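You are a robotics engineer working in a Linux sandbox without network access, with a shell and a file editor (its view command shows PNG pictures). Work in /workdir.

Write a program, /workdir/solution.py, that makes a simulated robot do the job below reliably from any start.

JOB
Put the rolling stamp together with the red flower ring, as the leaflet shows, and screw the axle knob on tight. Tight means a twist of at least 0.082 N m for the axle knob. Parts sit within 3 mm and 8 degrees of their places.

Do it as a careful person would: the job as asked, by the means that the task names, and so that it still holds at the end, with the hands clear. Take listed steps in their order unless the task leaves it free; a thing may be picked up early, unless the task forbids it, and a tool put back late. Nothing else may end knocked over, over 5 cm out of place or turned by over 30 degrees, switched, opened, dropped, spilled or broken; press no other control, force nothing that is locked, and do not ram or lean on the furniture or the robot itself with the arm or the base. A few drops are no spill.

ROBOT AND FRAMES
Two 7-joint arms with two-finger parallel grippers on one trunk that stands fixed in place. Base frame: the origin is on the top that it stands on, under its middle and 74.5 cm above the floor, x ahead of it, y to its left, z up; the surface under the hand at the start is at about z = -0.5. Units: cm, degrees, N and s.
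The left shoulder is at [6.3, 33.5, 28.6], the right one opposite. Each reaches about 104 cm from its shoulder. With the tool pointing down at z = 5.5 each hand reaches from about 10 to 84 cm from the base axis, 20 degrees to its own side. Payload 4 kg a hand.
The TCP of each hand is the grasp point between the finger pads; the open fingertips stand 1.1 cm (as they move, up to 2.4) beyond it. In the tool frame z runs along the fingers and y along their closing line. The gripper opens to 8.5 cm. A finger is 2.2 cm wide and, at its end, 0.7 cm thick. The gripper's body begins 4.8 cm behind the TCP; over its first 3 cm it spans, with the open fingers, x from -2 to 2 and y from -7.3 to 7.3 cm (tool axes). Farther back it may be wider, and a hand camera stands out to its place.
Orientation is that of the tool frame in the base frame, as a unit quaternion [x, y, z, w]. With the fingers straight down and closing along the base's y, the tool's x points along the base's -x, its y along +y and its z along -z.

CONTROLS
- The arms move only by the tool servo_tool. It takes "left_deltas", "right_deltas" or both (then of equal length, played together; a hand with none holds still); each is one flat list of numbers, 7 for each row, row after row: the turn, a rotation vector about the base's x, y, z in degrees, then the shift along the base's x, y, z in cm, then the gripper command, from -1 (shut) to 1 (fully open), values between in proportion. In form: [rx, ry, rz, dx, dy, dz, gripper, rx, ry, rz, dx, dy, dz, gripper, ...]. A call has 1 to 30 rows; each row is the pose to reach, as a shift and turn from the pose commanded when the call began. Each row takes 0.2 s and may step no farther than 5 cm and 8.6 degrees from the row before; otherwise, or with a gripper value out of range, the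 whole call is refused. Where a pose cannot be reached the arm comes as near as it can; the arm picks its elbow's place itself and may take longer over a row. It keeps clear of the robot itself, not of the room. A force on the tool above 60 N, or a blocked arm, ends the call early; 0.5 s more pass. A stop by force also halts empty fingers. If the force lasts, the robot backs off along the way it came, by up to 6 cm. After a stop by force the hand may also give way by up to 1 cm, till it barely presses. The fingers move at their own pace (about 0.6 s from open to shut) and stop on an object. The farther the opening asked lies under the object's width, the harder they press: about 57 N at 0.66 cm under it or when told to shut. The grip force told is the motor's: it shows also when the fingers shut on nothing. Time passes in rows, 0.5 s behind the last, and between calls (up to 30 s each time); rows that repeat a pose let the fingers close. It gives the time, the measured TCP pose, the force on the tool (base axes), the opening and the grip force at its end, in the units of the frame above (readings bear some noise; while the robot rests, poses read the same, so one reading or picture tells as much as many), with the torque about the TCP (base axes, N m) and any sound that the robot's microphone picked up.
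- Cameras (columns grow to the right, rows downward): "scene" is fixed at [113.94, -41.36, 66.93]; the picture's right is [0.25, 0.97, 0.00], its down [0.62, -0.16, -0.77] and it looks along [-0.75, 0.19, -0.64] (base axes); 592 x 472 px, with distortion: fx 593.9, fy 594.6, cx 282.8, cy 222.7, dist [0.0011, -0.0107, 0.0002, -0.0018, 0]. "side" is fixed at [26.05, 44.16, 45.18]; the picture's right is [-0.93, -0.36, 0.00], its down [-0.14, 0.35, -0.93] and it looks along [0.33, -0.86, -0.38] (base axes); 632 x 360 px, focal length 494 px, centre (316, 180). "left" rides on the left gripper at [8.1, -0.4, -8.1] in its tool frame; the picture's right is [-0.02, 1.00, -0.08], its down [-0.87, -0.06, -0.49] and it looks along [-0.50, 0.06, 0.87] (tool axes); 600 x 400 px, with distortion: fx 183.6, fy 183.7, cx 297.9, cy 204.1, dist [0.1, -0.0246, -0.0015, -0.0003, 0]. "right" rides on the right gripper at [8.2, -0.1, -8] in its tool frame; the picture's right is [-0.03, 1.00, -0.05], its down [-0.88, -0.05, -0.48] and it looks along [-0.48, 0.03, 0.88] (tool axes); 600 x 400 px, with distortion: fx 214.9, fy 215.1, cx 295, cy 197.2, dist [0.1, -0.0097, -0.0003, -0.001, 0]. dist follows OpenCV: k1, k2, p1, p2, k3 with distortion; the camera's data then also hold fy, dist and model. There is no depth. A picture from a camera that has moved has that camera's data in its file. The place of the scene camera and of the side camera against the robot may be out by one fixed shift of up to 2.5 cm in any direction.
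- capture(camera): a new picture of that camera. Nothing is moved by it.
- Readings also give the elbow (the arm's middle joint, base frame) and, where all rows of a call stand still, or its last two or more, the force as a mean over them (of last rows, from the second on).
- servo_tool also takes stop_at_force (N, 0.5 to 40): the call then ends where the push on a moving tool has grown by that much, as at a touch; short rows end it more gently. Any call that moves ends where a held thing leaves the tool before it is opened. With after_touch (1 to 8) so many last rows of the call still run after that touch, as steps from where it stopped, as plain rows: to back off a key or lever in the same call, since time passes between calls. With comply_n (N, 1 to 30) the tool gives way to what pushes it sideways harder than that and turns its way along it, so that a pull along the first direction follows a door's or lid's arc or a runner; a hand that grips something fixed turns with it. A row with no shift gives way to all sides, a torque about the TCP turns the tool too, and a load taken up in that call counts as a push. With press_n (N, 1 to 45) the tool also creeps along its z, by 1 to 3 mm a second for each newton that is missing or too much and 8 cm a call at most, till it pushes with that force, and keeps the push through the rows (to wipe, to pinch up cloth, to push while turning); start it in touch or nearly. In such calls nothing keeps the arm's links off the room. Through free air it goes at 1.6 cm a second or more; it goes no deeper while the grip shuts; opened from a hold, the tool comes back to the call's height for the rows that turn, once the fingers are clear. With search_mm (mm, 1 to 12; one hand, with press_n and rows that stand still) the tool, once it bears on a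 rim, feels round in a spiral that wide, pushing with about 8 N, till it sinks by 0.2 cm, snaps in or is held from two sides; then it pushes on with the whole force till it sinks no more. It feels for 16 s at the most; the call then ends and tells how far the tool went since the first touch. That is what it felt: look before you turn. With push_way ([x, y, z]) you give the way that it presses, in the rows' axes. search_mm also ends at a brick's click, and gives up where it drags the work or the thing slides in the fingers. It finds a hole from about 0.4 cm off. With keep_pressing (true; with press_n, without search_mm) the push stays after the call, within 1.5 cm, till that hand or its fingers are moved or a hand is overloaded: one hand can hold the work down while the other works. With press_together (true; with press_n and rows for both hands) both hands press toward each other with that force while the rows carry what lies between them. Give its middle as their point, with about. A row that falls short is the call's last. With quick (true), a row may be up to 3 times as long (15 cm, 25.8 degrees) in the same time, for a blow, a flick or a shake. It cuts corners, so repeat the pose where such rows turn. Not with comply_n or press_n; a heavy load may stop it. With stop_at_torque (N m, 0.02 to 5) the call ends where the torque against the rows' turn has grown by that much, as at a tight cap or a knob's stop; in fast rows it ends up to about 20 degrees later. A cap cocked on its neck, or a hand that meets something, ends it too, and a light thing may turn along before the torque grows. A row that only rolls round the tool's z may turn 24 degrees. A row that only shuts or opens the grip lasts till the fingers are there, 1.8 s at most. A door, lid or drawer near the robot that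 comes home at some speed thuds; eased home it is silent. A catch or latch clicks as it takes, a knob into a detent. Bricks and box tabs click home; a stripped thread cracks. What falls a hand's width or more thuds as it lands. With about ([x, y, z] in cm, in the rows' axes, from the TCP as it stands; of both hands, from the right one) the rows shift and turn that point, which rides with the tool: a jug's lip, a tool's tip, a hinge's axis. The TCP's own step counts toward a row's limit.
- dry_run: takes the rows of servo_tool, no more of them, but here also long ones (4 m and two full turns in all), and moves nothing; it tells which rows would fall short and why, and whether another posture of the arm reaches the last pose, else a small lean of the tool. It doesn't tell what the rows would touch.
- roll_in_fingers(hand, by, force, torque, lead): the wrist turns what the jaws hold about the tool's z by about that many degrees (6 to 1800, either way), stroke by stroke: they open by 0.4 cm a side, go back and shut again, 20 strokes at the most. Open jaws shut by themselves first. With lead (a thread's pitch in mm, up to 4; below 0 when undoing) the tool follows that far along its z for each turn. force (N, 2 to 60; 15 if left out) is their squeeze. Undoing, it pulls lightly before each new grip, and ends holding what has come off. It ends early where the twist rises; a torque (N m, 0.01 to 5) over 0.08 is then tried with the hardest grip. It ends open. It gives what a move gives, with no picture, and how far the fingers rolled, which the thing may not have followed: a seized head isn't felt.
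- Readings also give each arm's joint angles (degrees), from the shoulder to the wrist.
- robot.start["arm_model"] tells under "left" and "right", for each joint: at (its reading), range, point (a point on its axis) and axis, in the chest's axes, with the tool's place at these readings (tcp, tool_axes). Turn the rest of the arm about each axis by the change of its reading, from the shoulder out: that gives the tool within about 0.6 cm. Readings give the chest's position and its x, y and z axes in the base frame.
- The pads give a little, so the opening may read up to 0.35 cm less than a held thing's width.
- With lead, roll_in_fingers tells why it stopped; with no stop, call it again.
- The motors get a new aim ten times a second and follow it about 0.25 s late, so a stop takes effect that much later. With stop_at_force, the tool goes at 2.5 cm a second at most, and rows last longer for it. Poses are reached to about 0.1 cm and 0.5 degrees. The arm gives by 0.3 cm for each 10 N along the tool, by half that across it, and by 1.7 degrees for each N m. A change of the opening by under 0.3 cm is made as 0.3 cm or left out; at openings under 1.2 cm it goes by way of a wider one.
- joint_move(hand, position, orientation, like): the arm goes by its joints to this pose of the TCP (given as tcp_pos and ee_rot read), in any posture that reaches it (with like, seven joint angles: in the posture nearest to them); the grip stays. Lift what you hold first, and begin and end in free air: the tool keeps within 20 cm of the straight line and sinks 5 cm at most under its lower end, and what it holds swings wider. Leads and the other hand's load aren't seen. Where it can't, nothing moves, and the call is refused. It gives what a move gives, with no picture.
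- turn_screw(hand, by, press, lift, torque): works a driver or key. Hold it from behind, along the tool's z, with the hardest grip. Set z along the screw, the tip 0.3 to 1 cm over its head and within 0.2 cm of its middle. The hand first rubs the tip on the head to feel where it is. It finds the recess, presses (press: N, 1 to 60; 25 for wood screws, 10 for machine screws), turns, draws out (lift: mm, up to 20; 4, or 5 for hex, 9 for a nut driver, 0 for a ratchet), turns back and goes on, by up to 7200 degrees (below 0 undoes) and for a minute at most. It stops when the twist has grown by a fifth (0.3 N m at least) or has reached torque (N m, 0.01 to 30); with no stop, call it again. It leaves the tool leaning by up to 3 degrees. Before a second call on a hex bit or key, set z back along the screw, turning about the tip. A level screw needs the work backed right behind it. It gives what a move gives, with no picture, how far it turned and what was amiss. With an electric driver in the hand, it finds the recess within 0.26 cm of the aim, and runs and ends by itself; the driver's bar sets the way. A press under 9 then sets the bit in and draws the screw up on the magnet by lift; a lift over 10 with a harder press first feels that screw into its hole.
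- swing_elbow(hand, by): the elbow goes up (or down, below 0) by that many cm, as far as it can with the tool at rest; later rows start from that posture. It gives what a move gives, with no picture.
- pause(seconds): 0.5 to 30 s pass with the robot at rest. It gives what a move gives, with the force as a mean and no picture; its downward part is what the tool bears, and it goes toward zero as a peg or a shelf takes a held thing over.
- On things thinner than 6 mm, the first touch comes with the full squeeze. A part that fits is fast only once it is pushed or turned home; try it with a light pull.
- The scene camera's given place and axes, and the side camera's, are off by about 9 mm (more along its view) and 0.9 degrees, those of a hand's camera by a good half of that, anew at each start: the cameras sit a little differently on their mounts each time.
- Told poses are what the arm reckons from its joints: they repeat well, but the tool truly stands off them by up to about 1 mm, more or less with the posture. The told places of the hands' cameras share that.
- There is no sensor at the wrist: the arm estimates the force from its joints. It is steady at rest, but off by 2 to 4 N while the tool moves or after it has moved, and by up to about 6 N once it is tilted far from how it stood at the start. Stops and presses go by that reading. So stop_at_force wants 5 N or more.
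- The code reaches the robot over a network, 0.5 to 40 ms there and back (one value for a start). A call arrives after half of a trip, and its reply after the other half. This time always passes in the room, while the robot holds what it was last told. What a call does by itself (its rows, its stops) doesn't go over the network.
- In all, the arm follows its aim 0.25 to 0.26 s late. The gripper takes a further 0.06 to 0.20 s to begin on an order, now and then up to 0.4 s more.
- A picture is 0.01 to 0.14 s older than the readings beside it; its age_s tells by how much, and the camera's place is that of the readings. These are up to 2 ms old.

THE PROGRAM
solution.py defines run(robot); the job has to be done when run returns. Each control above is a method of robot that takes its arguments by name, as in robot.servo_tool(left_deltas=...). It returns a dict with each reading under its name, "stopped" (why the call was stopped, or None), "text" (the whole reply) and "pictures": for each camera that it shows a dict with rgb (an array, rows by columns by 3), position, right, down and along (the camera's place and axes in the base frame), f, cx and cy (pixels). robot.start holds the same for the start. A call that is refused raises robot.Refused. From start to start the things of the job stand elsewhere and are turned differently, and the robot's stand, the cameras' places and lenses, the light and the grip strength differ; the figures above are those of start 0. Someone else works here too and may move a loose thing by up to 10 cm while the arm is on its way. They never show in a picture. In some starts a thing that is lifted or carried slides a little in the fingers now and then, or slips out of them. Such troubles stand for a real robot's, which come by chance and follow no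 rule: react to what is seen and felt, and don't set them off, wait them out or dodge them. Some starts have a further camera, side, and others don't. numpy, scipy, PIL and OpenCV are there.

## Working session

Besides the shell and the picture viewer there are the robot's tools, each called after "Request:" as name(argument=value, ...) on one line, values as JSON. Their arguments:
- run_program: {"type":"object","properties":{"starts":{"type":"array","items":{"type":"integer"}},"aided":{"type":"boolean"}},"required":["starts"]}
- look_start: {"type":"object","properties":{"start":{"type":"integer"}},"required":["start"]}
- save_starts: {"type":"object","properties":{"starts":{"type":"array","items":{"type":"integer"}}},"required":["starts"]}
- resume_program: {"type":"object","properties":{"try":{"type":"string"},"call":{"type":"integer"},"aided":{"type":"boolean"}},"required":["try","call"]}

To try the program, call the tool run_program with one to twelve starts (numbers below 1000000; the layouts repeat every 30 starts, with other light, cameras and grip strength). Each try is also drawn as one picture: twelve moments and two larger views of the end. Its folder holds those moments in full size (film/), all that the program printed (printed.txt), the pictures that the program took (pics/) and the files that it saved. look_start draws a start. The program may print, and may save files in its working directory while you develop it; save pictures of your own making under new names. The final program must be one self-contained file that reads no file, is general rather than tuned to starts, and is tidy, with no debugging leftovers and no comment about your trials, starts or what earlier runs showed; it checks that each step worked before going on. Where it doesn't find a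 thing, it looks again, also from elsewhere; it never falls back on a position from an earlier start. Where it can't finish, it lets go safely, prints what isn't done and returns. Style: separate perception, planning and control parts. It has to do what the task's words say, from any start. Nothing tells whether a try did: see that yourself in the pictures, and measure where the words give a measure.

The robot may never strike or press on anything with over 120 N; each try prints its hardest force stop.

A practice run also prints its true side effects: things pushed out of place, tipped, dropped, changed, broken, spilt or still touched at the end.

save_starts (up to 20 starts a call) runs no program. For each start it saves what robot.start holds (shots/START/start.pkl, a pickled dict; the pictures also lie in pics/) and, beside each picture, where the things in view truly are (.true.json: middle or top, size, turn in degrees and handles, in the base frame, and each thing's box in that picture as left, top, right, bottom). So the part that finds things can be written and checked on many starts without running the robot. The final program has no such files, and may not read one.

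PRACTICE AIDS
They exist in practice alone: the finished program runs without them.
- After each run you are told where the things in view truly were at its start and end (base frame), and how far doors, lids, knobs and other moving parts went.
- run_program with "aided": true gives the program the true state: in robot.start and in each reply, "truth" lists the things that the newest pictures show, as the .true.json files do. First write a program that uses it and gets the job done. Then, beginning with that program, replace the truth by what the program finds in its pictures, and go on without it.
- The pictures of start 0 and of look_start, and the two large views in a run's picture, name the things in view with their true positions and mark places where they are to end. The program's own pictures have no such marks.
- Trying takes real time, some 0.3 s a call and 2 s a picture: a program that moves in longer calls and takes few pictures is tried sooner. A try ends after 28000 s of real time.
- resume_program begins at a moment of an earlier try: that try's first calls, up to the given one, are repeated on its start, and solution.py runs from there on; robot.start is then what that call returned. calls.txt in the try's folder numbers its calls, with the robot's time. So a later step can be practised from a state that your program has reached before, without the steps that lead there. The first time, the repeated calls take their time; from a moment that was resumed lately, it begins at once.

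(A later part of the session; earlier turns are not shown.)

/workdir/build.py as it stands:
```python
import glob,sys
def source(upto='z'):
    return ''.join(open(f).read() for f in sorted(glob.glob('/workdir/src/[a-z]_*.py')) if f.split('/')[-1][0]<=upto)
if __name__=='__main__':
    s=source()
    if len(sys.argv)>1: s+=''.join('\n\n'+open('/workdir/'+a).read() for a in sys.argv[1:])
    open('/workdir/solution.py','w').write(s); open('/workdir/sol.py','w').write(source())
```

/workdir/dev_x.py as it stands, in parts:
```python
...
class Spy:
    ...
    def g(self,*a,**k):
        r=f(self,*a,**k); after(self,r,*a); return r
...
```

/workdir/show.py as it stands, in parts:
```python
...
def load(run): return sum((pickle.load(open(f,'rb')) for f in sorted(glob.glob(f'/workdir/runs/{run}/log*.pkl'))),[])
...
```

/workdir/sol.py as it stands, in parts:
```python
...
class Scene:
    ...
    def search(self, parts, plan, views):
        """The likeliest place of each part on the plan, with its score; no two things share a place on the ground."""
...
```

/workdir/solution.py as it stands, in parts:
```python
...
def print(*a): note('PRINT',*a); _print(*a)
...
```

```bash
cd /workdir && export OMP_NUM_THREADS=1 && python - <<'E'
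from show import *
for run in ('061_start411','052_start411','039_start141'):
    print(run)
    last=None
    for e in load(run):
        t=e['truth'].get('rolling stamp leaflet')
        if t and (t['centre'],t['yaw'])!=last: last=(t['centre'],t['yaw']); print(e['n'],e['stack'][-3:],last,e['r']['clock'],e['r']['right_joint angles'])
E
head -14 runs/061_start411/trace.txt | cut -c1-140; printf 'def run(robot):\n    for _ in range(4):\n        r = robot.pause(seconds=30)\n    print(r["right_joint angles"])\n' > solution.py
```

```text
061_start411
7 ['_run_module_as_main', '_run_code', 'find_table'] ([29.1, -48.3, 12.5], 136.0) 12.5 [0.7, -0.2, 0.5, 100.6, -0.3, 79.4, -0.1]
13 ['survey', 'look_round', 'look_from'] ([30.6, -48.1, 12.5], 134.0) 34.8 [68.6, 13.2, 7.2, 132.8, 33.7, 32.1, -99.9]
052_start411
7 ['_run_module_as_main', '_run_code', 'find_table'] ([29.1, -48.3, 12.5], 136.0) 12.6 [0.7, -0.2, 0.5, 100.6, -0.3, 79.4, -0.1]
13 ['survey', 'look_round', 'look_from'] ([30.7, -48.0, 12.5], 133.0) 35.2 [68.8, 13.2, 7.5, 132.8, 33.7, 32.0, -100.0]
039_start141
3 ['_run_module_as_main', '_run_code', 'find_table'] ([29.8, -47.8, 12.5], 133.0) 8.9 [-54.9, 49.3, -93.3, 94.0, 49.1, 89.8, 139.7]
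9 ['survey', 'look_round', 'look_from'] ([30.5, -47.4, 12.5], 132.0) 42.0 [51.9, 14.5, -12.0, 131.4, 40.4, 35.2, -106.7]
16 ['survey', 'look_round', 'look_from'] ([30.8, -47.2, 12.5], 131.0) 53.6 [92.3, 25.0, 59.6, 141.6, 15.5, 6.0, -67.4]
1 l t 3.7 ['find_table', 'draw_in'] [16.81, 32.82, 34.06] F [-0.2, -0.6, 1.5] T -0.08 el 65.21 w 8.51 0.0  
2 l t 5.8 ['find_table', 'draw_in'] [34.84, 21.94, 33.98] F [0.2, -0.2, 1.3] T 0.2 el 70.69 w 8.51 0.1  
3 r t 7.2 ['find_table', 'draw_in'] [16.86, -32.86, 33.98] F [-0.4, 0.8, -2.0] T -0.12 el 65.19 w 8.51 0.0  
4 r t 9.3 ['find_table', 'draw_in'] [36.91, -32.61, 34.0] F [-0.6, 0.3, -2.5] T -0.25 el 70.7 w 8.51 0.0  
5 l t 11.5 ['find_table', 'reset_posture'] [52.75, 15.2, 33.97] F [2.7, 2.2, -2.6] T -0.3 el 70.09 w 8.51 0.1  
6 l t 12.5 ['find_table', 'reset_posture'] [52.72, 15.23, 34.01] F [2.9, 1.9, -2.6] T -0.25 el 70.1 w 8.51 0.0  
7 pic ['_run_module_as_main', '_run_code', 'find_table']
8 r t 14.7 ['find_table', 'reset_posture'] [56.03, -32.42, 34.0] F [-1.3, 0.2, -1.6] T -0.03 el 70.1 w 8.51 0.0  
9 r t 15.7 ['find_table', 'reset_posture'] [55.99, -32.42, 34.02] F [-1.3, 0.2, -1.6] T -0.02 el 70.2 w 8.51 0.0  
10 pic ['_run_module_as_main', '_run_code', 'find_table']
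11 l t 31.6 ['_run_code', 'find_table'] [38.11, 44.2, 33.98] F [1.9, 1.6, 0.7] T -0.01 el 70.61 w 8.51 0.0  
12 r t 34.8 ['look_from', 'travel'] [28.87, -10.51, 14.36] F [-1.1, 0.4, 0.5] T -0.08 el 69.51 w 8.51 0.0  
13 pic ['_run_code', 'survey', 'look_round', 'look_from']
14 r t 38.7 ['look_from', 'travel'] [36.28, -10.95, 16.1] F [-1.2, 1.4, -1.8] T 0.33 el 65.3 w 8.51 0.1  
```

Request:
run_program(starts=[411], aided=true)

```text
start 411: the program ran to its end; ended at 122 s after 4 calls; force stops 0; side effects: none; picture: runs/062_start411/film.png
truly, at the start (base frame, cm): roller handle middle [63.4, -19.8, 3.3], turned -165.0 degrees; spacer middle [49.7, -10.6, 0.4], turned 68.0 degrees; roller drum middle [39.1, -19.6, 1.5], turned 25.0 degrees; flower ring middle [51.3, -28.4, 1.2], turned -4.0 degrees; side disc middle [28.5, -14.2, 0.5], turned 67.0 degrees; axle knob middle [38.0, -29.4, 0.6], turned 139.0 degrees; rolling stamp leaflet middle [29.1, -48.3, 12.5], turned 136.0 degrees; project board middle [53.3, -26.2, -0.4], turned 139.0 degrees
truly, at the end (base frame, cm): roller handle middle [63.4, -19.8, 3.3], turned -165.0 degrees; spacer middle [49.7, -10.6, 0.4], turned 68.0 degrees; roller drum middle [39.1, -19.6, 1.5], turned 25.0 degrees; flower ring middle [51.3, -28.4, 1.2], turned -4.0 degrees; side disc middle [28.5, -14.2, 0.5], turned 67.0 degrees; axle knob middle [38.0, -29.4, 0.6], turned 139.0 degrees; rolling stamp leaflet middle [29.1, -48.3, 12.5], turned 136.0 degrees; project board middle [53.3, -26.2, -0.4], turned 139.0 degrees
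[0.0, -28.4, 0.0, 137.5, 0.0, 68.8, 0.0]
```

```bash
cd /workdir && python build.py && md5sum solution.py
```

```text
d460339bf4863248bc042e717cc5ea0e  solution.py
```

Request:
run_program(starts=[242,243,244,245,246,247,248,249,250,251,252,253])

```text
start 242: the program ran to its end; ended at 531 s after 285 calls; force stops 0; side effects: none; picture: runs/063_start242/film.png
truly, at the start (base frame, cm): roller handle middle [40.0, 46.3, 3.5], turned -48.0 degrees; spacer middle [53.7, 35.8, 0.7], turned 134.0 degrees; roller drum middle [59.9, 54.4, 1.7], turned 37.0 degrees; flower ring middle [27.8, 36.7, 1.5], turned -20.0 degrees; side disc middle [21.3, 34.0, 0.8], turned 119.0 degrees; axle knob middle [53.6, 51.6, 0.8], turned 36.0 degrees; project board middle [49.2, 42.1, -0.2], turned -139.0 degrees; rolling stamp leaflet middle [72.7, 20.7, 12.7], turned -151.0 degrees; dot ring middle [66.6, 48.0, 1.5], turned -139.0 degrees
truly, at the end (base frame, cm): roller handle middle [40.4, 37.0, 3.5], turned -65.0 degrees; spacer middle [37.1, 43.9, 1.2], turned 169.0 degrees; roller drum middle [37.1, 43.9, 3.2], turned 53.0 degrees; flower ring middle [37.1, 43.9, 3.4], turned 6.0 degrees; side disc middle [37.1, 43.8, 5.4], turned 151.0 degrees; axle knob middle [37.1, 43.9, 6.7], turned 60.0 degrees; project board middle [49.1, 42.2, -0.2], turned -139.0 degrees; dot ring middle [66.5, 48.0, 1.5], turned -139.0 degrees
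The stamp is put together and its axle knob is tight.

start 243: the program ran to its end; ended at 537 s after 293 calls; force stops 0; side effects: none; picture: runs/063_start243/film.png
truly, at the start (base frame, cm): roller handle middle [40.8, 49.2, 3.2], turned -108.0 degrees; spacer middle [52.5, 39.4, 0.4], turned 163.0 degrees; roller drum middle [53.2, 59.1, 1.4], turned 58.0 degrees; flower ring middle [16.4, 38.3, 1.2], turned -14.0 degrees; side disc middle [28.0, 31.7, 0.5], turned 61.0 degrees; axle knob middle [19.2, 45.8, 0.5], turned 59.0 degrees; project board middle [42.4, 47.7, -0.5], turned -151.0 degrees; dot ring middle [60.7, 49.7, 1.2], turned -151.0 degrees; rolling stamp leaflet middle [63.0, 23.2, 12.4], turned -147.0 degrees
truly, at the end (base frame, cm): roller handle middle [40.7, 49.2, 3.2], turned -109.0 degrees; spacer middle [43.2, 56.4, 0.9], turned 164.0 degrees; roller drum middle [43.2, 56.3, 2.9], turned 47.0 degrees; flower ring middle [43.2, 56.3, 3.1], turned -10.0 degrees; side disc middle [43.2, 56.3, 5.1], turned 81.0 degrees; axle knob middle [43.2, 56.4, 6.4], turned 36.0 degrees; project board middle [42.4, 47.7, -0.5], turned -151.0 degrees; dot ring middle [60.7, 49.7, 1.2], turned -151.0 degrees; rolling stamp leaflet middle [63.0, 23.2, 12.4], turned -147.0 degrees
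The stamp is put together and its axle knob is tight.

start 244: the program ran to its end; ended at 541 s after 278 calls; force stops 0; side effects: none; picture: runs/063_start244/film.png
truly, at the start (base frame, cm): roller handle middle [48.3, 15.3, 3.5], turned -176.0 degrees; spacer middle [53.3, 23.3, 0.6], turned 145.0 degrees; roller drum middle [21.9, 28.3, 1.7], turned 31.0 degrees; flower ring middle [68.6, 26.9, 1.4], turned -12.0 degrees; side disc middle [25.9, 12.0, 0.7], turned 44.0 degrees; axle knob middle [23.1, 16.9, 0.8], turned -38.0 degrees; rolling stamp leaflet middle [51.7, -4.1, 12.7], turned -174.0 degrees; project board middle [44.6, 24.8, -0.2], turned -169.0 degrees; dot ring middle [62.6, 21.3, 1.4], turned -169.0 degrees
truly, at the end (base frame, cm): roller handle middle [48.2, 15.3, 3.5], turned -177.0 degrees; spacer middle [55.8, 15.7, 1.1], turned 111.0 degrees; roller drum middle [55.8, 15.7, 3.2], turned 3.0 degrees; flower ring middle [55.8, 15.7, 3.3], turned -53.0 degrees; side disc middle [55.8, 15.7, 5.3], turned 91.0 degrees; axle knob middle [55.9, 15.6, 6.7], turned -35.0 degrees; rolling stamp leaflet middle [51.7, -4.1, 12.7], turned -174.0 degrees; project board middle [44.6, 24.8, -0.2], turned -169.0 degrees
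The stamp is put together and its axle knob is tight.

start 245: the program ran to its end; ended at 536 s after 279 calls; force stops 0; side effects: none; picture: runs/063_start245/film.png
truly, at the start (base frame, cm): roller handle middle [55.3, -5.8, 3.5], turned 178.0 degrees; spacer middle [76.7, -18.8, 0.7], turned -166.0 degrees; roller drum middle [71.8, -13.0, 1.7], turned 0.0 degrees; flower ring middle [49.0, -13.4, 1.5], turned -171.0 degrees; side disc middle [52.7, -20.1, 0.8], turned 6.0 degrees; axle knob middle [40.5, -13.7, 0.8], turned -161.0 degrees; rolling stamp leaflet middle [42.6, -40.0, 12.7], turned 148.0 degrees; project board middle [59.3, -13.6, -0.2], turned 145.0 degrees; dot ring middle [69.3, -29.1, 1.5], turned 145.0 degrees
truly, at the end (base frame, cm): roller handle middle [55.3, -6.0, 3.5], turned 177.0 degrees; spacer middle [62.9, -6.3, 1.2], turned -129.0 degrees; roller drum middle [62.9, -6.4, 3.2], turned 33.0 degrees; flower ring middle [63.0, -6.3, 3.4], turned -143.0 degrees; side disc middle [62.9, -6.4, 5.4], turned 40.0 degrees; axle knob middle [62.9, -6.3, 6.7], turned -137.0 degrees; rolling stamp leaflet middle [42.6, -40.0, 12.7], turned 148.0 degrees; project board middle [59.4, -13.6, -0.2], turned 145.0 degrees; dot ring middle [69.3, -29.1, 1.5], turned 145.0 degrees
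The stamp is put together and its axle knob is tight.

start 246: the program ran to its end; ended at 757 s after 401 calls; force stops 0; side effects: none; picture: runs/063_start246/film.png
truly, at the start (base frame, cm): roller handle middle [43.9, 51.3, 3.5], turned 40.0 degrees; spacer middle [61.5, 63.4, 0.7], turned -74.0 degrees; roller drum middle [20.5, 44.6, 1.8], turned 108.0 degrees; flower ring middle [30.2, 53.7, 1.5], turned -52.0 degrees; side disc middle [34.0, 32.6, 0.8], turned -53.0 degrees; axle knob middle [51.3, 42.9, 0.9], turned 28.0 degrees; rolling stamp leaflet middle [45.6, 17.8, 12.8], turned -140.0 degrees; dot ring middle [59.1, 53.9, 1.5], turned -143.0 degrees; project board middle [41.3, 49.2, -0.1], turned -143.0 degrees
truly, at the end (base frame, cm): roller handle middle [38.6, 48.4, 3.5], turned -99.0 degrees; spacer middle [39.8, 56.0, 1.2], turned -81.0 degrees; roller drum middle [39.8, 56.0, 3.3], turned 117.0 degrees; flower ring middle [39.8, 56.0, 3.4], turned -66.0 degrees; side disc middle [39.7, 56.0, 5.4], turned 20.0 degrees; axle knob middle [39.7, 56.0, 6.7], turned 47.0 degrees; project board middle [41.3, 49.2, -0.1], turned -143.0 degrees; rolling stamp leaflet middle [45.6, 17.8, 12.8], turned -140.0 degrees; dot ring middle [59.1, 53.9, 1.5], turned -143.0 degrees
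The stamp is put together and its axle knob is tight.

start 247: the program ran to its end; ended at 556 s after 295 calls; force stops 0; side effects: none; picture: runs/063_start247/film.png
truly, at the start (base frame, cm): roller handle middle [52.0, 30.1, 3.6], turned 21.0 degrees; spacer middle [79.0, 21.2, 0.1], turned 81.0 degrees; roller drum middle [30.1, 22.7, 1.8], turned 10.0 degrees; flower ring middle [51.3, 39.4, 1.6], turned 116.0 degrees; side disc middle [32.5, 14.1, 0.9], turned 170.0 degrees; axle knob middle [67.3, 37.8, 0.9], turned 178.0 degrees; rolling stamp leaflet middle [59.2, -1.7, 12.8], turned -165.0 degrees; project board middle [51.8, 31.2, -0.1], turned -161.0 degrees
truly, at the end (base frame, cm): roller handle middle [38.9, 29.6, 3.6], turned -64.0 degrees; spacer middle [35.5, 36.5, 1.3], turned 113.0 degrees; roller drum middle [35.6, 36.5, 3.3], turned 117.0 degrees; flower ring middle [35.6, 36.5, 3.5], turned 130.0 degrees; side disc middle [35.5, 36.4, 5.5], turned -132.0 degrees; axle knob middle [35.5, 36.5, 6.8], turned -160.0 degrees; rolling stamp leaflet middle [59.2, -1.7, 12.8], turned -165.0 degrees; project board middle [51.8, 31.2, -0.1], turned -161.0 degrees
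the handle has been moved; trying again
The stamp is put together and its axle knob is tight.

start 248: the program ran to its end; ended at 568 s after 297 calls; force stops 0; side effects: none; picture: runs/063_start248/film.png
truly, at the start (base frame, cm): roller handle middle [79.3, -29.4, 3.5], turned 153.0 degrees; spacer middle [45.9, -32.3, 0.7], turned 49.0 degrees; roller drum middle [74.0, -42.5, 1.7], turned 10.0 degrees; flower ring middle [56.3, -11.2, 1.5], turned 159.0 degrees; side disc middle [49.6, -21.4, 0.8], turned -139.0 degrees; axle knob middle [34.3, -10.4, 0.8], turned 91.0 degrees; rolling stamp leaflet middle [41.3, -51.4, 12.8], turned 134.0 degrees; dot ring middle [63.8, -41.3, 1.5], turned 142.0 degrees; project board middle [54.8, -25.2, -0.2], turned 142.0 degrees
truly, at the end (base frame, cm): roller handle middle [67.0, -28.2, 3.5], turned 151.0 degrees; spacer middle [73.7, -31.9, 1.2], turned 71.0 degrees; roller drum middle [73.7, -31.9, 3.2], turned 39.0 degrees; flower ring middle [73.7, -32.0, 3.4], turned 161.0 degrees; side disc middle [73.7, -31.9, 5.4], turned -122.0 degrees; axle knob middle [73.7, -31.9, 6.7], turned 75.0 degrees; rolling stamp leaflet middle [41.3, -51.4, 12.8], turned 134.0 degrees; dot ring middle [63.8, -41.3, 1.5], turned 142.0 degrees
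the right hand did not arrive (stopped in row 7 (right hand): the held thing left the tool; the commanded pose is now the measured one); trying again
The stamp is put together and its axle knob is tight.

start 249: the program ran to its end; ended at 504 s after 267 calls; force stops 0; side effects: none; picture: runs/063_start249/film.png
truly, at the start (base frame, cm): roller handle middle [51.2, 24.1, 3.7], turned -147.0 degrees; spacer middle [65.7, 26.5, 0.9], turned 113.0 degrees; roller drum middle [71.4, 36.0, 1.9], turned -125.0 degrees; flower ring middle [34.1, 29.6, 1.7], turned 38.0 degrees; side disc middle [54.1, 10.7, 1.0], turned 56.0 degrees; axle knob middle [51.0, 32.9, 1.0], turned 131.0 degrees; rolling stamp leaflet middle [53.8, -4.9, 13.0], turned -174.0 degrees; project board middle [54.3, 22.2, 0.0], turned -172.0 degrees
truly, at the end (base frame, cm): roller handle middle [56.9, 29.3, 3.7], turned -146.0 degrees; spacer middle [63.1, 33.6, 1.4], turned 98.0 degrees; roller drum middle [63.2, 33.6, 3.4], turned -151.0 degrees; flower ring middle [63.2, 33.7, 3.6], turned 70.0 degrees; side disc middle [63.2, 33.7, 5.6], turned 57.0 degrees; axle knob middle [63.2, 33.6, 6.9], turned 143.0 degrees; rolling stamp leaflet middle [53.8, -4.9, 13.0], turned -174.0 degrees; project board middle [54.4, 22.2, 0.0], turned -172.0 degrees
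the handle has been moved; trying again
The stamp is put together and its axle knob is tight.

start 250: the program ran to its end; ended at 511 s after 262 calls; force stops 0; side effects: none; picture: runs/063_start250/film.png
truly, at the start (base frame, cm): roller handle middle [46.0, -15.2, 3.3], turned 22.0 degrees; spacer middle [65.6, -30.7, 0.5], turned 28.0 degrees; roller drum middle [65.1, -20.9, 1.5], turned -79.0 degrees; flower ring middle [45.2, -34.1, 1.3], turned -94.0 degrees; side disc middle [30.6, -22.3, 0.6], turned 168.0 degrees; axle knob middle [71.1, -37.7, 0.6], turned 122.0 degrees; rolling stamp leaflet middle [32.3, -48.9, 12.6], turned 133.0 degrees; dot ring middle [62.1, -43.5, 1.3], turned 140.0 degrees; project board middle [53.5, -27.2, -0.4], turned 140.0 degrees
truly, at the end (base frame, cm): roller handle middle [44.3, -15.1, 3.3], turned 37.0 degrees; spacer middle [38.2, -19.8, 1.0], turned -6.0 degrees; roller drum middle [38.3, -19.8, 3.0], turned -124.0 degrees; flower ring middle [38.3, -19.8, 3.2], turned -125.0 degrees; side disc middle [38.2, -19.8, 5.2], turned 172.0 degrees; axle knob middle [38.2, -19.8, 6.5], turned 94.0 degrees; rolling stamp leaflet middle [32.3, -48.9, 12.6], turned 133.0 degrees; dot ring middle [62.1, -43.5, 1.3], turned 140.0 degrees; project board middle [53.5, -27.2, -0.4], turned 140.0 degrees
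The stamp is put together and its axle knob is tight.

start 251: the program ran to its end; ended at 687 s after 374 calls; force stops 0; side effects: none; picture: runs/063_start251/film.png
truly, at the start (base frame, cm): roller handle middle [60.6, -5.8, 3.8], turned -132.0 degrees; spacer middle [85.8, -18.7, 1.0], turned 36.0 degrees; roller drum middle [67.1, -22.1, 2.0], turned 153.0 degrees; flower ring middle [48.5, 2.5, 1.8], turned 110.0 degrees; side disc middle [43.6, -3.9, 1.1], turned -137.0 degrees; axle knob middle [82.8, -16.2, 1.1], turned -141.0 degrees; rolling stamp leaflet middle [41.8, -40.7, 13.0], turned 150.0 degrees; project board middle [66.0, -18.7, 0.1], turned 142.0 degrees; dot ring middle [75.1, -34.7, 1.8], turned 142.0 degrees
truly, at the end (base frame, cm): roller handle middle [54.3, -6.4, 3.8], turned -152.0 degrees; spacer middle [61.1, -2.8, 1.5], turned 131.0 degrees; roller drum middle [61.1, -2.8, 3.5], turned -98.0 degrees; flower ring middle [61.1, -2.8, 3.7], turned 160.0 degrees; side disc middle [61.1, -2.8, 5.7], turned -87.0 degrees; axle knob middle [61.0, -2.8, 7.0], turned -80.0 degrees; rolling stamp leaflet middle [41.8, -40.7, 13.0], turned 150.0 degrees; project board middle [66.0, -18.7, 0.1], turned 142.0 degrees
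the right hand did not arrive (stopped in row 5 (right hand): the held thing left the tool; the commanded pose is now the measured one); trying again
the right hand did not arrive (stopped in row 8 (right hand): the held thing left the tool; the commanded pose is now the measured one); trying again
the drum is not on the axle; trying again
The stamp is put together and its axle knob is tight.

start 252: the program ran to its end; ended at 619 s after 354 calls; force stops 0; side effects: none; picture: runs/063_start252/film.png
truly, at the start (base frame, cm): roller handle middle [44.2, 20.8, 3.9], turned -114.0 degrees; spacer middle [53.3, 25.0, 1.1], turned 77.0 degrees; roller drum middle [64.9, 29.6, 2.1], turned -15.0 degrees; flower ring middle [17.0, 21.9, 1.9], turned 84.0 degrees; side disc middle [35.0, 9.3, 1.2], turned 93.0 degrees; axle knob middle [26.7, 29.5, 1.2], turned -75.0 degrees; rolling stamp leaflet middle [36.4, -12.8, 13.1], turned -169.0 degrees; project board middle [41.6, 18.3, 0.2], turned 178.0 degrees; dot ring middle [58.3, 10.7, 1.9], turned 178.0 degrees
truly, at the end (base frame, cm): roller handle middle [44.3, 20.6, 3.9], turned -116.0 degrees; spacer middle [47.7, 27.5, 1.6], turned 64.0 degrees; roller drum middle [47.7, 27.5, 3.6], turned -4.0 degrees; flower ring middle [47.7, 27.5, 3.8], turned 131.0 degrees; side disc middle [47.7, 27.5, 5.8], turned 140.0 degrees; axle knob middle [47.7, 27.5, 7.1], turned -56.0 degrees; rolling stamp leaflet middle [36.4, -12.8, 13.1], turned -169.0 degrees; project board middle [41.6, 18.3, 0.2], turned 178.0 degrees
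the left hand did not arrive (stopped in row 7 (left hand): the held thing left the tool; the commanded pose is now the measured one); trying again
the spacer is not on the axle; trying again
the flower ring has slid in the fingers; trying again
the flower ring has slid in the fingers; trying again
The stamp is put together and its axle knob is tight.

start 253: the program ran to its end; ended at 535 s after 273 calls; force stops 0; side effects: none; picture: runs/063_start253/film.png
truly, at the start (base frame, cm): roller handle middle [25.4, 51.2, 3.9], turned -147.0 degrees; spacer middle [60.8, 63.4, 1.0], turned -123.0 degrees; roller drum middle [32.5, 41.1, 2.1], turned -97.0 degrees; flower ring middle [43.1, 34.8, 1.9], turned -48.0 degrees; side disc middle [22.3, 40.2, 1.1], turned 91.0 degrees; axle knob middle [32.3, 29.9, 1.2], turned -4.0 degrees; dot ring middle [58.6, 47.6, 1.9], turned -153.0 degrees; project board middle [40.3, 46.0, 0.2], turned -153.0 degrees; rolling stamp leaflet middle [55.5, 15.4, 13.1], turned -150.0 degrees
truly, at the end (base frame, cm): roller handle middle [45.5, 51.3, 3.9], turned -118.0 degrees; spacer middle [49.1, 58.1, 1.5], turned -136.0 degrees; roller drum middle [49.1, 58.0, 3.6], turned -55.0 degrees; flower ring middle [49.1, 58.0, 3.8], turned -37.0 degrees; side disc middle [49.1, 58.1, 5.7], turned 84.0 degrees; axle knob middle [49.1, 58.0, 7.1], turned 96.0 degrees; project board middle [40.3, 46.1, 0.2], turned -153.0 degrees; dot ring middle [58.6, 47.6, 1.9], turned -153.0 degrees; rolling stamp leaflet middle [55.5, 15.4, 13.1], turned -150.0 degrees
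The stamp is put together and its axle knob is tight.
```

```bash
cd /workdir && for d in runs/063_* runs/053_start216 runs/046_start206; do [ -d $d ] && echo "$d $(wc -l < $d/calls.txt) joint $(grep -c joint_move $d/calls.txt) elbow $(grep -c swing_elbow $d/calls.txt) pics $(grep -c capture $d/calls.txt)"; done; grep -v servo runs/063_start246/calls.txt | awk '{printf "%s:%s ", $1, substr($4,1,1)}'; echo; grep -v servo runs/053_start216/calls.txt | awk '{printf "%s:%s ", $1, substr($4,1,1)}'
```

```text
runs/063_start242 285 joint 2 elbow 2 pics 52
runs/063_start243 293 joint 2 elbow 2 pics 53
runs/063_start244 278 joint 2 elbow 5 pics 50
runs/063_start245 279 joint 2 elbow 13 pics 48
runs/063_start246 401 joint 2 elbow 4 pics 62
runs/063_start247 295 joint 2 elbow 2 pics 57
runs/063_start248 297 joint 2 elbow 8 pics 56
runs/063_start249 267 joint 2 elbow 7 pics 48
runs/063_start250 262 joint 2 elbow 1 pics 46
runs/063_start251 374 joint 2 elbow 15 pics 64
runs/063_start252 354 joint 2 elbow 4 pics 69
runs/063_start253 273 joint 2 elbow 3 pics 49
runs/053_start216 286 joint 2 elbow 2 pics 51
runs/046_start206 285 joint 2 elbow 1 pics 52
5:j 7:c 8:j 10:c 13:c 15:c 17:c 19:c 20:s 22:c 24:c 26:c 28:c 30:c 32:c 42:c 44:c 48:c 50:c 52:c 60:c 67:c 69:c 71:c 73:c 75:c 77:c 79:c 83:c 90:c 92:c 96:c 98:c 100:c 108:c 115:c 117:c 123:c 125:c 127:c 140:c 147:c 149:c 153:c 155:c 157:c 165:c 172:c 174:c 178:c 180:c 182:c 188:c 195:c 200:c 208:s 253:s 268:c 282:c 296:c 310:c 324:c 338:c 352:c 360:s 367:c 381:c 395:c 
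5:j 7:c 8:j 10:c 13:c 15:c 17:c 19:c 20:s 22:c 24:c 26:c 28:c 30:c 32:c 34:c 36:c 47:c 49:c 53:c 55:c 57:c 65:c 72:c 74:c 78:c 85:c 87:c 91:c 93:c 95:c 103:c 110:c 112:c 119:c 121:c 123:c 139:c 146:c 148:c 152:c 154:c 156:c 164:c 171:c 173:c 177:c 179:c 181:c 187:c 194:c 199:c 227:s 266:c 280:c 
```

View /workdir/runs/063_start246/film.png

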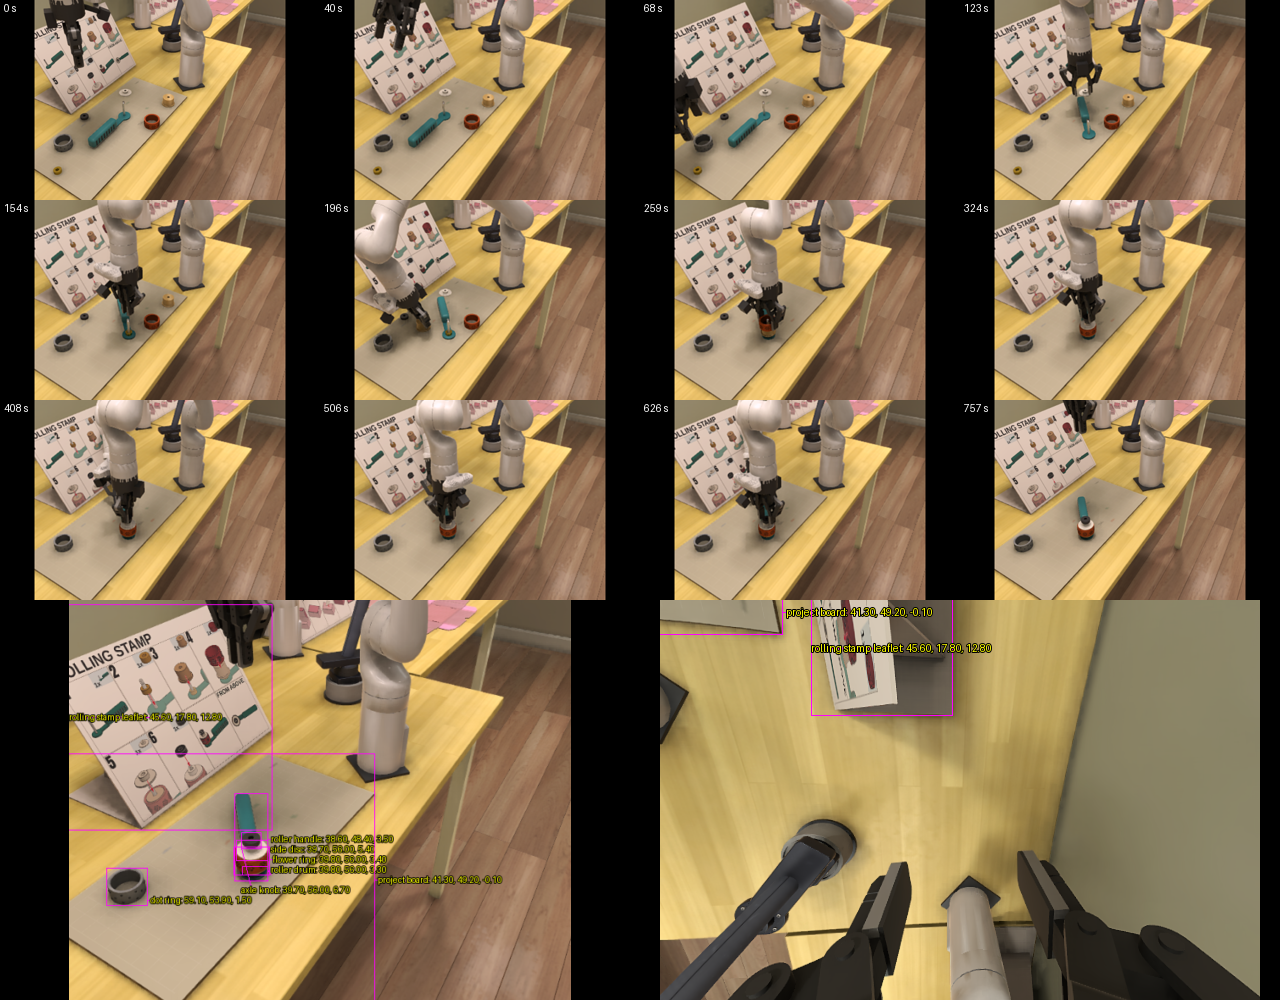

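```bash
cd /workdir && cp -r src src_063 && cp solution.py solution_063.py && python build.py dev_log.py
```

```text
(no output)
```

Request:
run_program(starts=[246], aided=true)

```text
start 246: the program ran to its end; ended at 574 s after 313 calls; force stops 0; side effects: none; picture: runs/064_start246/film.png
truly, at the start (base frame, cm): roller handle middle [43.9, 51.3, 3.5], turned 40.0 degrees; spacer middle [61.5, 63.4, 0.7], turned -74.0 degrees; roller drum middle [20.5, 44.6, 1.8], turned 108.0 degrees; flower ring middle [30.2, 53.7, 1.5], turned -52.0 degrees; side disc middle [34.0, 32.6, 0.8], turned -53.0 degrees; axle knob middle [51.3, 42.9, 0.9], turned 28.0 degrees; rolling stamp leaflet middle [45.6, 17.8, 12.8], turned -140.0 degrees; dot ring middle [59.1, 53.9, 1.5], turned -143.0 degrees; project board middle [41.3, 49.2, -0.1], turned -143.0 degrees
truly, at the end (base frame, cm): roller handle middle [38.3, 48.4, 3.5], turned -96.0 degrees; spacer middle [39.1, 56.0, 1.2], turned -79.0 degrees; roller drum middle [39.1, 56.0, 3.3], turned 98.0 degrees; flower ring middle [39.1, 56.0, 3.4], turned -72.0 degrees; side disc middle [39.0, 56.0, 5.4], turned 23.0 degrees; axle knob middle [39.1, 56.0, 6.7], turned 49.0 degrees; project board middle [41.3, 49.2, -0.1], turned -143.0 degrees; rolling stamp leaflet middle [45.6, 17.8, 12.8], turned -140.0 degrees; dot ring middle [59.1, 53.9, 1.5], turned -143.0 degrees
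the flower ring has slid in the fingers; trying again
The stamp is put together and its axle knob is tight.
calls 313 pics 57 clock 573.6 real 1070
```

```bash
cd /workdir && python build.py && cat t47.py && python - <<'E'
import re
tr=open('/workdir/runs/064_start246/trace.txt').read().split('\n')
for k,l in enumerate(tr):
    if 'TURN' in l:
        prev=[x for x in tr[k-5:k] if 'lift_elbow' not in x][-3:]
        print(l.strip(),'|',' | '.join(x.split()[0]+' z'+re.search(r', ([-\d.]+)\] F',x).group(1)+' Fz'+re.search(r', ([-\d.]+)\] T',x).group(1)+re.search(r' T \S+',x).group(0)+re.search(r' w \S+ \S+ .{0,8}',x).group(0) for x in prev[1:]))
E
python - <<'E'
import sys; sys.path.insert(0,'/workdir')
from show import *
for e in load('064_start246'):
    t=e['truth'].get('axle knob')
    if t and e['stacked'] and 'axle knob' in e['stacked']: print(e['n'],t['centre'],t['foot_top_z'],t['yaw'],t['tilt'])
E
```

```text
from show import *
# knob's turn against the handle between the first look (on the axle's tip) and the end
for r in sys.argv[1:]:
  out=[]
  for d in sorted(glob.glob('runs/%s*'%r)):
    L=load(d[5:]); y=[]
    for e in L:
        T=e['truth']
        if 'axle knob' in T and 'roller handle' in T and e['stacked'] and 'axle knob' in e['stacked']:
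            y.append((e['stacked']['axle knob'] if isinstance(e['stacked'],dict) else 0,T['axle knob']['yaw']-T['roller handle']['yaw']))
    if len(y)>2:
        y0=[b for a,b in y if a>6.64] or [y[0][1]]
        out.append('%s:%d,%d'%(d[14:],wrap(y[-2][1]-y0[-1]),wrap(y[-1][1]-y0[-1])))
  print(r,*out)
TURN twist 0 height 6.60 | 230 z9.49 Fz-0.5 T -0.15 w 2.81 20.7   | 231 z9.49 Fz-0.3 T -0.14 w 3.79 0.0  
TURN twist 0 height 6.55 | 234 z9.42 Fz-1.0 T -0.07 w 2.76 20.6   | 235 z9.42 Fz-0.8 T -0.02 w 3.79 0.1  
TURN twist 0 height 6.49 | 239 z9.36 Fz0.6 T -0.06 w 2.76 19.6   | 240 z9.37 Fz0.1 T -0.05 w 3.79 0.1  
TURN twist 0 height 6.44 | 243 z9.31 Fz0.8 T -0.17 w 2.76 19.8   | 244 z9.31 Fz0.9 T -0.16 w 3.79 0.1  
TURN twist 0 height 6.39 | 247 z9.21 Fz1.3 T -0.09 w 2.76 20.2   | 248 z9.31 Fz1.2 T -0.02 w 3.79 0.1  
TURN twist 0 height 6.34 | 251 z9.2 Fz0.9 T -0.02 w 2.76 20.6   | 252 z9.2 Fz0.6 T -0.02 w 3.79 0.1  
TURN twist 0 height 6.29 | 255 z9.14 Fz0.8 T -0.08 w 2.76 20.6   | 256 z9.14 Fz0.6 T -0.09 w 3.76 0.1  
TURN twist 0 height 6.23 | 259 z9.1 Fz-1.2 T -0.06 w 2.76 20.1   | 260 z9.11 Fz-1.4 T -0.05 w 3.76 0.0  
TURN twist 0 height 6.18 | 263 z9.07 Fz0.7 T -0.12 w 2.76 20.3   | 264 z9.07 Fz0.7 T -0.12 w 3.76 0.1  
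TURN twist 0 height 6.13 | 267 z9.0 Fz0.2 T -0.04 w 2.76 19.8   | 268 z9.02 Fz0.8 T -0.09 w 3.76 0.0  
TURN twist 0 height 6.08 | 271 z8.96 Fz-1.2 T 0.01 w 2.76 19.8   | 272 z8.97 Fz-1.1 T 0.0 w 3.76 0.1  
TURN twist 0 height 6.03 | 275 z8.95 Fz-0.9 T -0.2 w 2.76 20.2   | 276 z8.95 Fz-0.9 T -0.2 w 3.76 0.0  
TURN twist 0 height 5.97 | 279 z8.86 Fz0.8 T -0.1 w 2.71 20.3   | 280 z8.85 Fz0.9 T -0.1 w 3.84 0.1  
TURN twist 0 height 5.92 | 284 z8.85 Fz0.8 T -0.05 w 2.71 19.7   | 285 z8.85 Fz1.3 T -0.01 w 3.84 0.1  
TURN twist 1 height 5.90 | 288 z8.81 Fz1.0 T 0.01 w 2.71 21.2 stopped  | 289 z8.81 Fz0.9 T 0.05 w 3.84 0.1  
TURN twist 1 height 5.90 | 298 z8.75 Fz0.4 T -0.11 w 2.81 19.2 stopped  | 299 z8.74 Fz0.3 T -0.04 w 3.79 0.0  
213 [39.0, 55.9, 7.5] [6.8, 8.1] 45.0 0
220 [39.0, 56.0, 7.5] [6.8, 8.1] 45.0 0
225 [39.1, 56.0, 7.5] [6.8, 8.1] 45.0 0
293 [39.0, 56.0, 6.7] [6.1, 7.4] 45.0 0
307 [39.1, 56.0, 6.7] [6.1, 7.4] 49.0 0
```

```bash
cd /workdir && md5sum solution.py solution_063.py && python - <<'E'
import glob
def durs(d):
    R=[l.split() for l in open(d+'/calls.txt')]; t=[0]+[float(r[1]) for r in R]
    return [(int(r[0]),r[3][:2],round(t[k+1]-t[k],1)) for k,r in enumerate(R)]
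for d,a in(('runs/063_start246',254),('runs/064_start246',282)):
    print(d); print(' '.join(('\n' if k=='ca' else '')+(k if k!='se' else '')+str(x) for n,k,x in durs(d) if n>=a))
E
grep -c TURN runs/0[345]*/trace.txt runs/06*/trace.txt | awk -F: '$2>0{print $2}' | sort -n | uniq -c | tr '\n' ';'
```

```text
d460339bf4863248bc042e717cc5ea0e  solution.py
d460339bf4863248bc042e717cc5ea0e  solution_063.py
runs/063_start246
1.5 6.9 1.3 3.1 1.3 4.5 1.3 3.0 1.3 4.1 1.1 0.9 0.9 2.1 
ca0.0 2.1 2.2 1.1 1.3 1.9 1.3 2.4 1.6 5.2 1.2 1.0 0.9 2.1 
ca0.0 2.2 2.1 1.1 1.5 1.9 1.3 2.5 1.5 5.3 1.5 0.9 0.9 2.9 
ca0.0 2.2 2.1 1.1 1.3 1.9 1.3 2.4 1.6 4.9 1.3 0.9 0.9 2.9 
ca0.0 2.1 2.1 1.1 1.4 1.9 1.3 2.4 1.3 2.8 1.1 0.9 0.9 2.4 
ca0.0 2.1 2.1 1.1 1.3 1.9 1.3 2.5 1.7 6.2 1.1 0.9 0.9 2.1 
ca0.0 2.2 2.1 1.1 1.3 1.9 1.3 2.5 1.3 5.4 1.1 1.0 0.9 2.3 
ca0.0 2.1 2.1 1.1 1.5 1.5 1.3 2.5 sw1.5 1.4 8.5 1.3 0.9 0.9 2.9 
ca0.0 2.2 2.1 1.1 1.3 1.9 1.3 2.4 1.3 6.1 1.3 1.0 0.9 2.9 
ca0.0 2.1 2.1 1.1 1.4 0.9 1.1 0.9 0.9 1.7 1.5 1.9 4.6 1.4 
ca0.0 2.1 0.9 2.3 0.9 1.0 2.3
runs/064_start246
sw1.4 1.5 4.9 1.5 3.0 1.5 3.3 1.1 0.9 0.9 1.9 
ca0.0 2.1 2.1 1.1 1.9 1.1 1.1 0.9 0.9 1.7 1.5 1.9 4.6 1.4 
ca0.0 2.2 0.9 2.2 1.0 0.8 2.4
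     68 16;     23 17;      8 18;      1 19;      1 20;      1 22;      1 24;      1 29;
```

```bash
cd /workdir && cat > solution.py <<'E'
def run(robot):
    def show(tag, r): print(tag, r['left_torque'][2], r['left_force'], r['left_gripper_width'], r['left_gripper_force'], r['left_tcp_pos'], (r.get('stopped') or '')[:12])
    def jaws(w, rz=0, n=3): return robot.servo_tool(left_deltas=[v for k in range(1, n + 1) for v in (0, 0, rz * k / n, 0, 0, 0, w / 8.5 * 2 - 1)])
    def truth():
        for t in robot.capture(camera='scene')['truth']:
            if t['name'] in ('axle knob', 'roller handle'): print(t['name'], t['centre'], t['foot_top_z'], t['yaw'])
    show('gripped', robot.start); show('open', jaws(3.8)); truth()
    jaws(3.8, 30, 4); show('shut', jaws(2.3))
    for k in range(10): show('turn', jaws(2.3, -3, 1))
    show('open', jaws(3.8)); truth()
E
```

```text
(no output)
```

Request:
resume_program(try="063_start246", call=273, aided=true)

```text
start 246: the program ran to its end; ended at 547 s after 16 calls; force stops 0; side effects: roller handle is still touched; picture: runs/065_start246/film.png
truly, at the start (base frame, cm): roller handle middle [43.9, 51.3, 3.5], turned 40.0 degrees; spacer middle [61.5, 63.4, 0.7], turned -74.0 degrees; roller drum middle [20.5, 44.6, 1.8], turned 108.0 degrees; flower ring middle [30.2, 53.7, 1.5], turned -52.0 degrees; side disc middle [34.0, 32.6, 0.8], turned -53.0 degrees; axle knob middle [51.3, 42.9, 0.9], turned 28.0 degrees; rolling stamp leaflet middle [45.6, 17.8, 12.8], turned -140.0 degrees; dot ring middle [59.1, 53.9, 1.5], turned -143.0 degrees; project board middle [41.3, 49.2, -0.1], turned -143.0 degrees
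truly, at the end (base frame, cm): roller handle middle [38.4, 48.4, 3.5], turned -97.0 degrees; spacer middle [39.2, 56.0, 1.2], turned -79.0 degrees; roller drum middle [39.3, 56.0, 3.3], turned 119.0 degrees; flower ring middle [39.3, 56.0, 3.4], turned -64.0 degrees; side disc middle [39.2, 56.0, 5.4], turned 23.0 degrees; axle knob middle [39.3, 56.0, 6.7], turned 45.0 degrees; project board middle [41.3, 49.2, -0.1], turned -143.0 degrees; dot ring middle [59.1, 53.9, 1.5], turned -143.0 degrees; rolling stamp leaflet middle [45.6, 17.8, 12.8], turned -140.0 degrees
gripped 0.09 [0.0, 0.0, 1.1] 2.71 19.7 [39.13, 56.0, 8.74] 
open -0.1 [-0.1, 0.0, 1.0] 3.84 0.1 [39.13, 56.0, 8.73] 
roller handle [38.4, 48.4, 3.5] [0.2, 6.9] -97.0
axle knob [39.3, 56.0, 6.7] [6.1, 7.4] 45.0
shut 0.0 [-0.4, -0.5, 2.5] 2.68 17.3 [39.16, 55.97, 8.73] 
turn 0.21 [0.4, -1.7, 1.8] 2.71 17.7 [39.17, 55.97, 8.72] 
turn 0.26 [-0.3, -1.9, 1.3] 2.76 18.5 [39.15, 55.96, 8.72] 
turn 0.2 [-0.8, -2.2, -0.5] 2.76 18.7 [39.14, 55.96, 8.72] 
turn 0.16 [-0.1, -2.7, 0.6] 2.81 18.9 [39.14, 55.96, 8.71] 
turn 0.31 [0.3, -1.5, 1.0] 2.81 19.6 [39.13, 55.97, 8.71] 
turn 0.29 [1.0, -0.7, 1.9] 2.81 19.2 [39.12, 55.97, 8.7] 
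turn 0.22 [0.8, -0.7, 1.3] 2.81 19.2 [39.12, 55.97, 8.7] 
turn 0.21 [0.4, -2.3, -0.1] 2.76 18.2 [39.11, 55.98, 8.7] 
turn 0.17 [1.0, -1.5, 1.4] 2.71 17.5 [39.13, 55.98, 8.7] 
turn 0.35 [1.4, -1.4, 0.7] 2.71 17.3 [39.11, 55.99, 8.7] 
open 0.14 [0.8, -1.2, 0.8] 3.84 0.0 [39.1, 55.99, 8.7] 
roller handle [38.4, 48.4, 3.5] [0.2, 6.9] -97.0
axle knob [39.3, 56.0, 6.7] [6.1, 7.4] 45.0
```

```bash
cd /workdir && python build.py && md5sum solution.py
```

```text
d460339bf4863248bc042e717cc5ea0e  solution.py
```

```bash
cd /workdir && python - <<'E'
import glob,re
seen={}
for f in sorted(glob.glob('runs/0[3-9]*/trace.txt')):
    tr=open(f).read().split('\n'); ks=[k for k,l in enumerate(tr) if 'TURN' in l]
    if not ks: continue
    side=tr[ks[-1]-1].split()[1]
    G=[(k,float(m.group(1)),float(m.group(2))) for k,l in enumerate(tr) if "'close_on'" in l and l.split()[1]==side for m in [re.search(r' w (\S+) (\S+)',l)]]
    tryf=[g for g in G if g[0]<ks[-1]][-1][2]; first=[g for g in G if g[0]<ks[0]][-1][2]
    seen[f.split('start')[1].split('/')[0]]=(tryf,first,max(g[2] for g in G),len(ks))
R=sorted((v,k) for k,v in seen.items()); print(len(R)); print(R[:14]); print(R[-3:])
E
```

```text
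99
[((17.1, 17.4, 21.4, 17), '123'), ((17.2, 15.9, 25.4, 16), '110'), ((17.3, 17.0, 21.0, 17), '168'), ((17.3, 20.5, 27.6, 16), '246'), ((17.4, 16.2, 17.6, 16), '155'), ((17.4, 17.2, 27.0, 17), '105'), ((17.8, 17.5, 18.1, 16), '100'), ((18.5, 17.2, 18.5, 16), '96'), ((18.6, 17.9, 19.0, 18), '109'), ((18.8, 18.0, 28.0, 18), '87'), ((18.9, 19.2, 25.0, 16), '77'), ((19.1, 17.8, 25.4, 18), '323'), ((19.7, 16.7, 34.5, 17), '147'), ((19.8, 18.3, 30.1, 24), '122')]
[((47.4, 24.2, 68.1, 18), '167'), ((50.8, 25.0, 84.3, 16), '73'), ((53.8, 24.0, 64.6, 16), '151')]
```

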